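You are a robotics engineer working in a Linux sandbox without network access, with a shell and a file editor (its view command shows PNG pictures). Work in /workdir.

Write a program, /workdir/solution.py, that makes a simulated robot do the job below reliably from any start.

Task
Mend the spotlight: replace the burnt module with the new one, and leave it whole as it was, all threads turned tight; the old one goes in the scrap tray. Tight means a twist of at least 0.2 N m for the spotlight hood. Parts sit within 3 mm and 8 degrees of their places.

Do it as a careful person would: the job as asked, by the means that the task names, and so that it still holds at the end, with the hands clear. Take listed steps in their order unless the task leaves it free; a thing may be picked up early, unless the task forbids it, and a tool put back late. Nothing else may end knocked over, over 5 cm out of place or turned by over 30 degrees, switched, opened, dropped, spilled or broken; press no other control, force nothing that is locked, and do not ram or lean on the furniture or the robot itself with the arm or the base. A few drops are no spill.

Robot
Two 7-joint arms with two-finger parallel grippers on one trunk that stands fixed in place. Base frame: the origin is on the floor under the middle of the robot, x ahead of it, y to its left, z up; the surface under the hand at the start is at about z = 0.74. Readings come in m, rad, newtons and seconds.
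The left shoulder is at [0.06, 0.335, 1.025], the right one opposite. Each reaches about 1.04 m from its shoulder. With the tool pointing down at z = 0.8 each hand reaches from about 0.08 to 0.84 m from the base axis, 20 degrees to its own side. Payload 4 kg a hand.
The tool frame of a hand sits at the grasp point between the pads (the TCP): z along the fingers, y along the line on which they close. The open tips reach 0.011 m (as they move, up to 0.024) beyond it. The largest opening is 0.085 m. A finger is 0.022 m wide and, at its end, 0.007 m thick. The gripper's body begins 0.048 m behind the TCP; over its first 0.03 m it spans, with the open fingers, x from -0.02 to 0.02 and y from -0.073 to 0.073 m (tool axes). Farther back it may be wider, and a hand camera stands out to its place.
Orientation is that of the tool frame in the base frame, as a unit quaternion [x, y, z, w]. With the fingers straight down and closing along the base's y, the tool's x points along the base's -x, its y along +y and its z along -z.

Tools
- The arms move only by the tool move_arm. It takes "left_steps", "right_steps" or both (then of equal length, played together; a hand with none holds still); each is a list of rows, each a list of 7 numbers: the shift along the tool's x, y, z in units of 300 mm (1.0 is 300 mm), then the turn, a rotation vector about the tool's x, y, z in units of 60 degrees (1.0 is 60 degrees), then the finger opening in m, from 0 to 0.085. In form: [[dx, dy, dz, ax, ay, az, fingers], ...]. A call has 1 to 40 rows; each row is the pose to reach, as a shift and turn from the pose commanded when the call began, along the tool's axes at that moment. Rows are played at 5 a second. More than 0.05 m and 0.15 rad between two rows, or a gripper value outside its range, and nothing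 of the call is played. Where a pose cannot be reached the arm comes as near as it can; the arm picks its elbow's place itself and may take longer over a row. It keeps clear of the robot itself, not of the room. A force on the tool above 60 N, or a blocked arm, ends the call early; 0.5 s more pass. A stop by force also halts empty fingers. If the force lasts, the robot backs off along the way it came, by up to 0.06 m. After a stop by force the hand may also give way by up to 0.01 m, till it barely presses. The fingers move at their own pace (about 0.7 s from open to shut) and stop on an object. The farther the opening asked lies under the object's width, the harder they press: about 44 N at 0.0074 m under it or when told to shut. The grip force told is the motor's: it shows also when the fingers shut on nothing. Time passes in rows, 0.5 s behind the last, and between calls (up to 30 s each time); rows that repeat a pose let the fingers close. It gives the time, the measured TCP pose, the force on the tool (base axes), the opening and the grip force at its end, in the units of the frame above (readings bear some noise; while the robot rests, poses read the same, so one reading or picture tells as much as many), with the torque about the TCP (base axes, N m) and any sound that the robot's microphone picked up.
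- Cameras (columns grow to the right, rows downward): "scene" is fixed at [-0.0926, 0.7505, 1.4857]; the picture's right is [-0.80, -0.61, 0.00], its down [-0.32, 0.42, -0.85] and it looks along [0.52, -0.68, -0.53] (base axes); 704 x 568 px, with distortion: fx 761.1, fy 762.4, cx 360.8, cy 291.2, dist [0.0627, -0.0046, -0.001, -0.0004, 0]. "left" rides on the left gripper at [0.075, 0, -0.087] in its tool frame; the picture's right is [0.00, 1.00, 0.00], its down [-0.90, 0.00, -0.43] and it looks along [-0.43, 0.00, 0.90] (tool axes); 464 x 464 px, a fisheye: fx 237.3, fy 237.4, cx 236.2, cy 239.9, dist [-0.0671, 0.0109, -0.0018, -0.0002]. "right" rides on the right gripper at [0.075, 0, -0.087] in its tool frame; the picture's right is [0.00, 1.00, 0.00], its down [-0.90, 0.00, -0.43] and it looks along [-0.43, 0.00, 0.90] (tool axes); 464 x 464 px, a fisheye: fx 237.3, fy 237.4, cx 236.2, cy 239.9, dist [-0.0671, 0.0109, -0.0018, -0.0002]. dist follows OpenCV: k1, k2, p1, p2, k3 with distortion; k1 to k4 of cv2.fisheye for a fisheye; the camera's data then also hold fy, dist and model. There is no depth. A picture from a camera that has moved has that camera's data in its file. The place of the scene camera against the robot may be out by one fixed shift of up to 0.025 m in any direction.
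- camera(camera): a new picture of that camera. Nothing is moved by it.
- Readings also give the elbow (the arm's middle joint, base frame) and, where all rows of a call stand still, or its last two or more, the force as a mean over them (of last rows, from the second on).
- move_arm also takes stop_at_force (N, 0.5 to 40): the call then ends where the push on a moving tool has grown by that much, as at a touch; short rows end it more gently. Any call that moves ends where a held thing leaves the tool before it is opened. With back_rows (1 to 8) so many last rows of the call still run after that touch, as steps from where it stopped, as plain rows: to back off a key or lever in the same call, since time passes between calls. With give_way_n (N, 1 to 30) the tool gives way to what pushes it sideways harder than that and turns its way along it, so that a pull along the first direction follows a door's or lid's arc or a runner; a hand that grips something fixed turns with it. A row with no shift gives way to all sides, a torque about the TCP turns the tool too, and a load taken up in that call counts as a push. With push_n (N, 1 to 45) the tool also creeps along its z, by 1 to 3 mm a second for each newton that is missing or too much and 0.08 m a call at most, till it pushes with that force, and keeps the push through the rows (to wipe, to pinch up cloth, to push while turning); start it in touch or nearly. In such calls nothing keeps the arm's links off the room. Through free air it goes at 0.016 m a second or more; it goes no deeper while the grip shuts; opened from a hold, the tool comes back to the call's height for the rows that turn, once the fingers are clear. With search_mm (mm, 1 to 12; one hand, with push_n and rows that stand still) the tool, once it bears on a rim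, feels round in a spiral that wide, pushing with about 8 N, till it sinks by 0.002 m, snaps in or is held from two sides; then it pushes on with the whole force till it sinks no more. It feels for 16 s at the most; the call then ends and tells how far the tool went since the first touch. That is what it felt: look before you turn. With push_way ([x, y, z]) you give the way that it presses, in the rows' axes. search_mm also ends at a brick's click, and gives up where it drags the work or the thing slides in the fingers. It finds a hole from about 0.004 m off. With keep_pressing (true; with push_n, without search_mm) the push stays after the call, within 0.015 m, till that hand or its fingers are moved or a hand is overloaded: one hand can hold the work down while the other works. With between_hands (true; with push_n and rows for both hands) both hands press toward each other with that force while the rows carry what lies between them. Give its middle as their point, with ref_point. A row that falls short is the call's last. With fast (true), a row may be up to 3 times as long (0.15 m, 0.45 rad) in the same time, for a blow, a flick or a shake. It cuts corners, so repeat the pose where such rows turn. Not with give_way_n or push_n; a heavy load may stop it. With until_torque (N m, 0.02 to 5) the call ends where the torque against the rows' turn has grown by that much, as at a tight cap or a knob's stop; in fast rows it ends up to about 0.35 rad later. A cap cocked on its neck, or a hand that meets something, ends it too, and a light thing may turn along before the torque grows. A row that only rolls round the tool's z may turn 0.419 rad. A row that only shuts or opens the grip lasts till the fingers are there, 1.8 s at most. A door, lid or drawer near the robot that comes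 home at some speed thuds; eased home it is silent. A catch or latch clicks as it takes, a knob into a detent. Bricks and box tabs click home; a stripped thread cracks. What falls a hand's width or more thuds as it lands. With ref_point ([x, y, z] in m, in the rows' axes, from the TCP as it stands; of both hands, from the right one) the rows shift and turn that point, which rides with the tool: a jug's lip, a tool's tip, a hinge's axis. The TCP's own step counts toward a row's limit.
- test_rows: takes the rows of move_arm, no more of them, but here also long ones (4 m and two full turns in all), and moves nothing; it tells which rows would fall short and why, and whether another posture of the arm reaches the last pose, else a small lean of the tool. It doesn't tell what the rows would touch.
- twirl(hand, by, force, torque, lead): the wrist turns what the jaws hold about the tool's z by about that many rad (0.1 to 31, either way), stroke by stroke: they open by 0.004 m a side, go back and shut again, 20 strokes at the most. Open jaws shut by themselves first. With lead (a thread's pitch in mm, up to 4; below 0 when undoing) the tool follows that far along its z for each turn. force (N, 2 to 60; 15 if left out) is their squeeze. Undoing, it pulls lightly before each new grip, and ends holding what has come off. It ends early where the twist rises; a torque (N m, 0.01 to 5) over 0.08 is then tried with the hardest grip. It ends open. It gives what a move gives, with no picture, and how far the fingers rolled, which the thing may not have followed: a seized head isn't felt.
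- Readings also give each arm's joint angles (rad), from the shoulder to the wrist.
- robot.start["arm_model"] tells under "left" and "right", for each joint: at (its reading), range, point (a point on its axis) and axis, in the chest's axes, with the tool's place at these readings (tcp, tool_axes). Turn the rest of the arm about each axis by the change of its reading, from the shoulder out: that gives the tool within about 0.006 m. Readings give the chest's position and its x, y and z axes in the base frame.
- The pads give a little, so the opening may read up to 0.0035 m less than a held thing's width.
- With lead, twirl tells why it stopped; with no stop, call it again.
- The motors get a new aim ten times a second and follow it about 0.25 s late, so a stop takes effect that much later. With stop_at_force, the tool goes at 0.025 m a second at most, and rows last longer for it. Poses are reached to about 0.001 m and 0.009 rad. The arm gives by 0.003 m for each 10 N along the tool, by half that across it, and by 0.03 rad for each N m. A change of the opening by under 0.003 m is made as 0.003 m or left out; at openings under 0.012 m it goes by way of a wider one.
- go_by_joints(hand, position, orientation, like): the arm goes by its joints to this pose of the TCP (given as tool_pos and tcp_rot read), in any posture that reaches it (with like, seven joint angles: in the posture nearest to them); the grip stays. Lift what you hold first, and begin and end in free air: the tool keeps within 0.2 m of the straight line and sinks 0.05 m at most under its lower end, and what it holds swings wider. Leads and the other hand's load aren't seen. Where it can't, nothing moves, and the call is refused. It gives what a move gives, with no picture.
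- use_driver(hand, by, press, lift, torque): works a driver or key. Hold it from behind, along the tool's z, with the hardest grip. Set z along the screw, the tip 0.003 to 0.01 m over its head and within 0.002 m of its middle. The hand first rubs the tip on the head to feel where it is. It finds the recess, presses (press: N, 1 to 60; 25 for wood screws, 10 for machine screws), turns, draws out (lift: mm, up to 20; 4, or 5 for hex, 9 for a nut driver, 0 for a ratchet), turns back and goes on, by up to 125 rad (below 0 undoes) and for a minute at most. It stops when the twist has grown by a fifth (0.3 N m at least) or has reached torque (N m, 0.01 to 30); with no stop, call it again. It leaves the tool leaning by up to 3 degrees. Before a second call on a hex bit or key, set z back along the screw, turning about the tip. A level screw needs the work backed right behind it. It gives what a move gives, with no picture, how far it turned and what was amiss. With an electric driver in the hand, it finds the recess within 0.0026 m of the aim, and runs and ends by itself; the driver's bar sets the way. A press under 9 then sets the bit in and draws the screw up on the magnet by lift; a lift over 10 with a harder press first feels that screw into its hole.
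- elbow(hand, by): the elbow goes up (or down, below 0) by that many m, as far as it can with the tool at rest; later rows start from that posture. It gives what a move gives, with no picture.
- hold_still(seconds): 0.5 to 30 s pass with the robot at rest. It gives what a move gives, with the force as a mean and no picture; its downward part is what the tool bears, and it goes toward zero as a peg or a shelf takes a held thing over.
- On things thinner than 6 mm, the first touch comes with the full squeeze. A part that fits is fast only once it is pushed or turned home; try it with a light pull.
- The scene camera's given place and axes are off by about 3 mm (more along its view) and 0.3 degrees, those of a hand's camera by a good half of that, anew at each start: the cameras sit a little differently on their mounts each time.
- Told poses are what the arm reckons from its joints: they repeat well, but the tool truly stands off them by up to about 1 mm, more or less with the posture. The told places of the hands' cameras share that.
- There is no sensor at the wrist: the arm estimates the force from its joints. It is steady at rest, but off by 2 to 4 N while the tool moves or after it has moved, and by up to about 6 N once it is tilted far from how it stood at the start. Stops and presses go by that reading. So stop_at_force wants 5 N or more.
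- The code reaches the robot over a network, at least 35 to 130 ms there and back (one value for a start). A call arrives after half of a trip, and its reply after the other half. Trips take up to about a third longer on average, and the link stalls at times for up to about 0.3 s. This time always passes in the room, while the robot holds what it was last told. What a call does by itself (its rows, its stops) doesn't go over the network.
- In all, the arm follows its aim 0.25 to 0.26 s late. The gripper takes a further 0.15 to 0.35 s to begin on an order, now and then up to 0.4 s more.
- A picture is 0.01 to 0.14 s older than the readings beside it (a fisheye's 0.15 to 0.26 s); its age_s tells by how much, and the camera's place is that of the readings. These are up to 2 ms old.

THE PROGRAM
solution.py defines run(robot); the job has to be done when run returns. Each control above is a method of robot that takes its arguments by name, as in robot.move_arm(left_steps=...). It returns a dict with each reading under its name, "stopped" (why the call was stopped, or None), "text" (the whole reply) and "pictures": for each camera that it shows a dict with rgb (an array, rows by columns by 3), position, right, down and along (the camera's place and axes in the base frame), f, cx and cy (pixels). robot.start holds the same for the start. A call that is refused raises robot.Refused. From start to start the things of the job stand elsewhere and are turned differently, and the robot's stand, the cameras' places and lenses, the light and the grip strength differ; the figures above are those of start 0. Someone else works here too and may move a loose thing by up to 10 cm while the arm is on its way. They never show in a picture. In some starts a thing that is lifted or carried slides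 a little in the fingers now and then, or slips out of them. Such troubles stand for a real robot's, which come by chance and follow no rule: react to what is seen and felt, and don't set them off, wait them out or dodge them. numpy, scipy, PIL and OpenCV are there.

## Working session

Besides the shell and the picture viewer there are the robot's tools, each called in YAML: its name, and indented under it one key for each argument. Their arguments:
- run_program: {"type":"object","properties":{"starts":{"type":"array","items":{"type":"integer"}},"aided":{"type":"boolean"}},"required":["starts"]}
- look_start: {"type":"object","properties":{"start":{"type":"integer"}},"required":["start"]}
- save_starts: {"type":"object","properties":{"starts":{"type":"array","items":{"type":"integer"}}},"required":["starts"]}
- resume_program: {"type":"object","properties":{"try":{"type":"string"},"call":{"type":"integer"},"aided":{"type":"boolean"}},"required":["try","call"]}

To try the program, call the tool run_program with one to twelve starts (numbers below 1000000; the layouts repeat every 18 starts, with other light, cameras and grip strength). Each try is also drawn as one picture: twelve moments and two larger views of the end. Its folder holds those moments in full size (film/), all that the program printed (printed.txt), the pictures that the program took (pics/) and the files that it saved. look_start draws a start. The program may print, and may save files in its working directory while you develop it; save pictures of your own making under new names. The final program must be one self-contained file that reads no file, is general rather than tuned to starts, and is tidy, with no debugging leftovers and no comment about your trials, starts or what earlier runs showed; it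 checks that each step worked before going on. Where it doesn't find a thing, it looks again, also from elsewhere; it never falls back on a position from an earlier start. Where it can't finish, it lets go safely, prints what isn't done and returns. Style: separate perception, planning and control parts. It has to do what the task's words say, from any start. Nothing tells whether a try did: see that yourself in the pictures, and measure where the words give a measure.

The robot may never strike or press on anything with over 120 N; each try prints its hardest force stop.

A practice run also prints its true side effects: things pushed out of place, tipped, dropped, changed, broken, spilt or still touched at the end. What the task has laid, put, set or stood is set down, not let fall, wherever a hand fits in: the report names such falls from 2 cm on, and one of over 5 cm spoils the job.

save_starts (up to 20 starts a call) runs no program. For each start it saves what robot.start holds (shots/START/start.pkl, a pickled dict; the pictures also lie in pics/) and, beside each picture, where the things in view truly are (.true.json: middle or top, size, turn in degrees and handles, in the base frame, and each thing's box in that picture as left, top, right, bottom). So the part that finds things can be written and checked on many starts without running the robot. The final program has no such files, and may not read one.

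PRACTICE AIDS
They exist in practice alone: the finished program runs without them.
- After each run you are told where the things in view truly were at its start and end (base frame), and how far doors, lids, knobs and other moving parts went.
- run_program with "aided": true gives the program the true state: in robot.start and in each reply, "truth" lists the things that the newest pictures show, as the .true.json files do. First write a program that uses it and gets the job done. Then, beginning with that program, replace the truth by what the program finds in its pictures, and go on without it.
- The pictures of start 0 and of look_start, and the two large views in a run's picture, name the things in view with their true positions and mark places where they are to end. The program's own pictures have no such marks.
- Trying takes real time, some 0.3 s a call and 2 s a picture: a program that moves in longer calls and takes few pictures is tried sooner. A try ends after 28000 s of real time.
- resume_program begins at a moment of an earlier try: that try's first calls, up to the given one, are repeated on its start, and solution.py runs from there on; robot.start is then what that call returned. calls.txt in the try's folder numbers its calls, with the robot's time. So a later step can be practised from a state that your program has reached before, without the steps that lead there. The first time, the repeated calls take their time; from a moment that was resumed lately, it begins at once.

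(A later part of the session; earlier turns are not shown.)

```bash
    """What is known to stand on the table, and the plans that follow from it."""
    lamp: Lamp
    tray: Tray
    stack: list                  # the parts that make up the lamp, from the body upwards
    places: dict                 # part -> place of its foot, for the loose parts and the lamp's top part
    bare: np.ndarray = None      # points of the table on which things may be put
    border: np.ndarray = None    # points at which something else stands on the table
    taken: np.ndarray = None     # spheres that the holding arm or the turning box takes up

    @property
    def loose(self):
        return [part for part in self.places if part not in self.stack]

    def posts(self, without=()):
        """The things on the table as upright posts: rows of x, y, top, radius."""
        posts = [[[*self.places[part][:2], self.places[part][2] + part.height, part.radius]]
                 for part in self.loose if part not in without]
        if BODY not in without:
            posts += [[[*self.lamp.axis[:2], self.stack[-1].top, BODY.radius]], box_posts(self.lamp)]
        return np.vstack(posts + [block_posts(self.tray.centre, self.tray.angle, TRAY_SIZE, TRAY_RIM)])

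    def clearance(self, spheres, without=()):
        """Least gap between the spheres and the things.  What stands at the border leans away from the table."""
        posts = self.posts(without)
        beside, above = gaps_beside(spheres, posts), spheres[:, None, 2] - posts[None, :, 2]
        gaps = [np.where(above > 0, np.hypot(np.maximum(beside, 0), above), beside).min(axis=1)]
        if len(self.border):
            beside = np.linalg.norm(spheres[:, None, :2] - self.border[None], axis=2).min(axis=1)
            gaps.append(beside + 0.35 * (spheres[:, 2] - TABLE))
        if self.taken is not None:
            gaps.append((np.linalg.norm(spheres[:, None, :3] - self.taken[None, :, :3], axis=2)
                         - self.taken[None, :, 3]).min(axis=1))
        return float((np.min(gaps, axis=0) - spheres[:, 3]).min())

    def crowding(self, spheres, without=()):
        """The cost of too little clearance: 0 where it is ample, over 10 where there is none."""
        room = min(AMPLE, self.clearance(spheres, without))
        return 100 * (AMPLE - room) + 10 * (room < 0.002)

    def grasps(self, side, part, foot):
        """All ways to take or to put a part whose foot is at a place, as pairs of cost and pose."""
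        without = (part, BODY) if foot[2] > TRAY_RIM else (part,)
        options = []
        for lean in rad([0, 8, 16, 24, 32]):
            for roll in np.linspace(*ROLLS, 30) if lean == 0 else rad(np.arange(0, 41, 10)):
                pose = side.grasp(part, foot, roll, lean)
                if side.stretch(pose.shifted(0.05 * UP)) <= FULL_STRETCH:
                    options.append((self.crowding(side.spheres(pose, part.opening), without) + 2 * lean, pose))
        return options

    def best_grasp(self, side, part, foot, present):
        """The cheapest grasp from the hand's present pose and its cost, which is infinite where there is none."""
        options = [(cost + 0.1 * abs(pose.yaw - present.yaw), pose) for cost, pose in self.grasps(side, part, foot)]
        return min(options, key=lambda option: option[0], default=(np.inf, None))

    def keyed_grasp(self, side, holes, present):
        """The cheapest grasp of the new module from which the wrist can bring its holes over the pins."""
        options = []
        for cost, pose in self.grasps(side, NEW, self.places[NEW]):
            yaw = self.seating_yaw(side, pose.yaw + self.lamp.pins - holes)
            seating = Pose(at(self.lamp.axis, NEW.seat + NEW.grip), yaw)
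            cost += self.crowding(side.spheres(seating, NEW.opening), (BODY,)) + 10 * (pose.lean > 0)
            options.append((cost + 0.1 * abs(pose.yaw - present.yaw) + 0.15 * abs(yaw - pose.yaw), pose))
        return min(options, key=lambda option: option[0], default=(np.inf, None))

    def seating_yaw(self, side, yaw):
        """Of the yaws that differ by half turns, the one that keeps the camera farthest from the holding hand."""
        middle = side.pose(self.lamp.axis, ROLLS[1] - np.pi / 2).yaw
        return middle + wrap(yaw - middle, np.pi)

    def route(self, side, part, start, goal):
        """Poses that carry a part from over `start` to over `goal`, as low as the things on the way allow."""
        count = 1 + int(max(apart(start.position, goal.position) / 0.015, abs(goal.yaw - start.yaw) / 0.1,
                            abs(goal.lean - start.lean) / 0.07))
        line = [start.towards(goal, step / count) for step in range(count + 1)]
        posts = np.vstack([self.posts((part,)), [0.0, 0.0, TABLE, 10.0]])
        heights = []
        for pose in line:
            spheres = np.vstack([side.spheres(pose, 2 * part.radius),
                                 [*(pose.position + (part.radius - part.grip) * UP), part.radius]])
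            rise = posts[None, :, 2] + HEADROOM - (spheres[:, 2] - spheres[:, 3])[:, None]
            heights.append(pose.position[2] + rise[gaps_beside(spheres, posts) < spheres[:, 3:] + 0.02].max())
        steps = np.arange(len(line))
        return [pose.level(np.max(heights - 0.02 * np.abs(steps - step))) for step, pose in enumerate(line)]

    def is_handy(self, side, part, foot):
        """Whether a hand can take a part upright at many rolls and carry it straight to the lamp."""
        easy = [pose for cost, pose in self.grasps(side, part, foot) if cost < 0.8 and pose.lean == 0]
        if len(easy) < (16 if part is NEW else 3) or self.clearance(np.array([[*foot, part.radius]]), (part,)) < 0.012:
            return False
        line = np.linspace(at(foot, TRAVEL), at(self.lamp.axis, TRAVEL), 6)[:-1]
        return all(self.clearance(side.spheres(side.pose(point, np.mean(STROKE)), 0.04), (BODY, part)) > 0
                   for point in line)

    def is_in_the_way(self, part):
        return self.clearance(np.array([[*self.places[part], part.radius]]), (part, BODY)) < 0.012

    def parking(self, side, part, present, later):
        """The pose at which a hand puts down the part that it holds, near by and handy for the `later` sides."""
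        def cost(place):
            return 10 * apart(place, present.position) + 3 * apart(place, self.lamp.axis) + 2 * place[0]

        fallback = None
        for place in sorted(self.bare, key=cost):
            if (self.clearance(np.array([[*place, 0.045]]), (part,)) < AMPLE
                    or any(other.stretch(Pose(at(place, 0.86), 0.0)) > EASY_STRETCH for other in (side, *later))):
                continue
            options = [(cost + 0.3 * abs(pose.yaw - present.yaw), pose) for cost, pose in self.grasps(side, part, place)
                       if cost - 2 * pose.lean < 0.5 and abs(pose.lean - present.lean) < 0.01]
            if options:
                pose = min(options, key=lambda option: option[0])[1]
                if all(self.is_handy(other, part, place) for other in later):
                    return pose
                fallback = fallback or pose
        if fallback is None:
            raise Trouble(f"there is no room on the table for the {part.name}")
        return fallback

    def turning(self, heading, holder=None):
        """The bench with the lamp turned to a heading, and with the room taken that the turn and the hold need."""
        lamp = replace(self.lamp, heading=heading)
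        taken = np.vstack([box_posts(replace(lamp, heading=between))
                           for between in np.linspace(self.lamp.heading, heading, 10)])
        taken[:, 2] = TABLE + 0.01
        if holder:
            taken = np.vstack([taken, holder.spheres(holder.hold(lamp), HOLD_OPENING)])
        return replace(self, lamp=lamp, taken=taken)

    def choose_roles(self, workers):
        """The working side, and the heading to which the lamp is turned for the other side to hold it."""
        options = []
        for worker in workers:
            holder = OTHER[worker]
            stretch = worker.stretch(Pose(at(self.lamp.axis, TRAVEL), 0.0))
            for turn in rad(np.arange(-150, 151, 5)):
                hold = holder.hold(replace(self.lamp, heading=self.lamp.heading + turn))
                if not rad(-10) <= holder.roll(hold) <= rad(50):
                    continue
                turned = self.turning(self.lamp.heading + turn, holder)
                cost = (abs(turn) + 0.4 * (abs(turn) > 0.01) + 30 * max(0, stretch - 0.69)
                        + 100 * (stretch > FULL_STRETCH) + 100 * max(0, holder.stretch(hold.backed(0.07)) - EASY_STRETCH)
                        + replace(self, taken=None).crowding(turned.taken, (BODY, *self.loose))
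                        + sum(0.9 for part in self.loose if not turned.is_handy(worker, part, self.places[part])))
                options.append((cost, worker, turned.lamp.heading))
        return min(options, key=lambda option: option[0])[1:]

E
cat > dev/src/d_control.py <<'E'

# ======================================================================================================
# Control
# ======================================================================================================

PICTURE_AGE = 0.3    # seconds by which a picture may be older than the readings


class Link:
    """The robot, its newest readings and its two arms."""

    def __init__(self, robot):
        self.robot = robot
        self.readings = robot.start
        self.arms = {side: Arm(self, side) for side in (LEFT, RIGHT)}

    def call(self, control, **arguments):
        try:
            reply = getattr(self.robot, control)(**arguments)
        except self.robot.Refused as refusal:
            raise Trouble(f"{control} was refused: {refusal}") from refusal
        if "left_tool_pos" in reply:
            self.readings = reply
        return reply


class Arm:
    """One arm.  It keeps track of the commanded pose, from which the rows of a move are counted."""

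    def __init__(self, link, side):
        self.link = link
        self.side = side
        self.opening = 0.085
        self.camera_offset = np.zeros(3)
        self.part = None           # what the fingers hold,
        self.part_offset = None    # and where its foot was in tool axes when it was taken
        self.aim = side.pose(self.position)
        self.adopt_measured_pose()

    def reading(self, name):
        return np.array(self.link.readings[f"{self.side.name}_{name}"])

    position = property(lambda self: self.reading("tool_pos"))
    frame = property(lambda self: Rotation.from_quat(self.reading("tcp_rot")).as_matrix())
    width = property(lambda self: float(self.reading("gripper_width")))

    def twist(self, axis):
        """The torque on the tool about an upright axis."""
        lever = self.position - axis
        return float((self.reading("wrist_torque") + np.cross(lever, self.reading("wrist_force")))[2])

    def look(self):
        time.sleep(PICTURE_AGE)
        picture = self.link.call("camera", camera=self.side.name)["pictures"][self.side.name]
        return View(picture, self.frame, self.camera_offset)

    def adopt_measured_pose(self):
        yaw = self.aim.yaw + wrap(bearing(self.frame[:, 1]) - np.pi / 2 - self.aim.yaw)
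        self.aim = Pose(self.position, yaw, self.aim.lean)
        self.aim_frame = self.frame

    def is_at(self, pose, tolerance=0.004):
        askew = Rotation.from_matrix(self.frame @ pose.frame.T).magnitude()
        return np.linalg.norm(self.position - pose.position) < tolerance and askew < 0.06

    def holds(self, width):
        return abs(self.width - width) < 0.004

    def play(self, way, **options):
        """Play poses as the rows of one call.  Return why it was stopped, or None."""
        rows = [[*map(float, self.aim_frame.T @ (pose.position - self.aim.position) / 0.3),
                 *map(float, Rotation.from_matrix(self.aim_frame.T @ pose.frame).as_rotvec() / (np.pi / 3)),
                 float(self.opening)] for pose in way]
        stopped = self.link.call("move_arm", **{f"{self.side.name}_steps": rows}, **options)["stopped"]
        if not stopped:
            self.aim, self.aim_frame = way[-1], way[-1].frame
        elif "on the row's line" in stopped:
            line = way[-1].position - self.aim.position
            share = (self.position - self.aim.position) @ line / max(line @ line, 1e-12)
            self.aim = self.aim.towards(way[-1], np.clip(share, 0, 1))
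        else:
            for arm in self.link.arms.values():
                arm.adopt_measured_pose()
        if self.part and not self.holds(2 * self.part.radius):
            part, self.part = self.part, None
            raise Trouble(f"the {part.name} slipped out of the fingers")
        return stopped

    def move(self, *poses, opening=None, step=0.04, turn=None, pause=True, **options):
        """Set the fingers, then go through the poses on straight lines, with a pause at each or at the last only.
        Return why it was stopped, or None."""
        way, last = [], self.aim
        if opening is not None and opening != self.opening:
            self.opening = opening
            way.append(last)
        for pose in poses:
            distance = np.linalg.norm(pose.position - last.position)
            only_rolls = distance < 1e-6 and pose.lean == last.lean == 0 and np.allclose(self.aim_frame[2, :2], 0)
            angle = np.hypot(pose.yaw - last.yaw, pose.lean - last.lean)
            count = max(1, int(np.ceil(max(distance / step, angle / (turn or (0.4 if only_rolls else 0.135))))))
            way += [last.towards(pose, (k + 1) / count) for k in range(count)] + [pose] * (pause or pose is poses[-1])
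            last = pose
        while way:
            count = min(40, next((k for k, pose in enumerate(way) if abs(pose.yaw - self.aim.yaw) > 2.9), len(way)))
            stopped = self.play(way[:count], **options)
            if stopped:
                return stopped
            way = way[count:]
        return None

    def go(self, *poses, **options):
        """Move through free air and make sure that the hand arrived."""
        for attempt in range(2):
            stopped = self.move(*poses, **options)
            if stopped:
                raise Trouble(f"the {self.side.name} arm was {stopped}")
            if self.is_at(poses[-1]):
                return
            self.adopt_measured_pose()
            poses = poses[-1:]
        raise Trouble(f"the {self.side.name} hand did not get to {np.round(poses[-1].position, 3)}")

    def travel(self, goal, opening=None):
        """Rise, go across and come down on the goal."""
        height = TRAVEL if apart(self.aim.position, goal.position) > 0.03 else goal.position[2]
        start = self.aim.level(max(height, self.aim.position[2]))
        over = goal.level(max(height, goal.position[2]))
        way = [start] if start.position[2] > self.aim.position[2] + 0.002 else []
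        spare = over.yaw - start.yaw
        spare -= np.clip(spare, *(np.array([-1, 1]) * (0.3 + 3.3 * apart(start.position, over.position))))
        if spare and start.lean == 0:
            way += [(way or [self.aim])[0].turned(spare)]
        way += [over] + ([goal] if over.position[2] > goal.position[2] else [])
        self.go(*way, opening=opening)

    def settle(self, pose, tolerance=0.0004):
        """Go to a pose and take out what the joints' friction leaves over."""
        self.go(pose, step=0.01)
        for attempt in range(2):
            error = at(pose.position - self.position, 0.0)
            if np.linalg.norm(error) < tolerance:
                return
            self.move(self.aim.shifted(error))

    def feel(self, distance, force=7):
        """Go slowly up or (below 0) down by a distance.  Return whether something stopped the hand."""
        return self.move(self.aim.shifted(distance * UP), step=0.003, stop_at_force=force) is not None

    def set_fingers(self, opening):
        self.opening = opening
        self.play([self.aim] * 2)

    def release(self, opening, height):
        """Open the fingers and rise to a height."""
        self.part = None
        self.go(self.aim.level(max(height, self.aim.position[2])), opening=opening, step=0.02)

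    def take_posture(self, pose):
        """Go to a pose with the elbow up and the wrist in the middle of its range."""
        self.link.call("go_by_joints", hand=self.side.name, position=[float(x) for x in pose.position],
                       orientation=[float(x) for x in Rotation.from_matrix(pose.frame).as_quat()],
                       like=self.side.posture(pose))
        self.aim, self.aim_frame = pose, pose.frame
        if not self.is_at(pose):
            self.adopt_measured_pose()
            raise Trouble(f"the {self.side.name} arm did not get into its posture")

    def withdraw(self):
        """Go out of the other arm's way and put the arm's joints in order."""
        rest = self.side.pose(np.array([0.36, 0.33 * self.side.sign, 0.98]))
        if not self.is_at(rest):
            self.travel(rest, opening=0.085)
            self.take_posture(rest)

E
```

```text
(no output)
```

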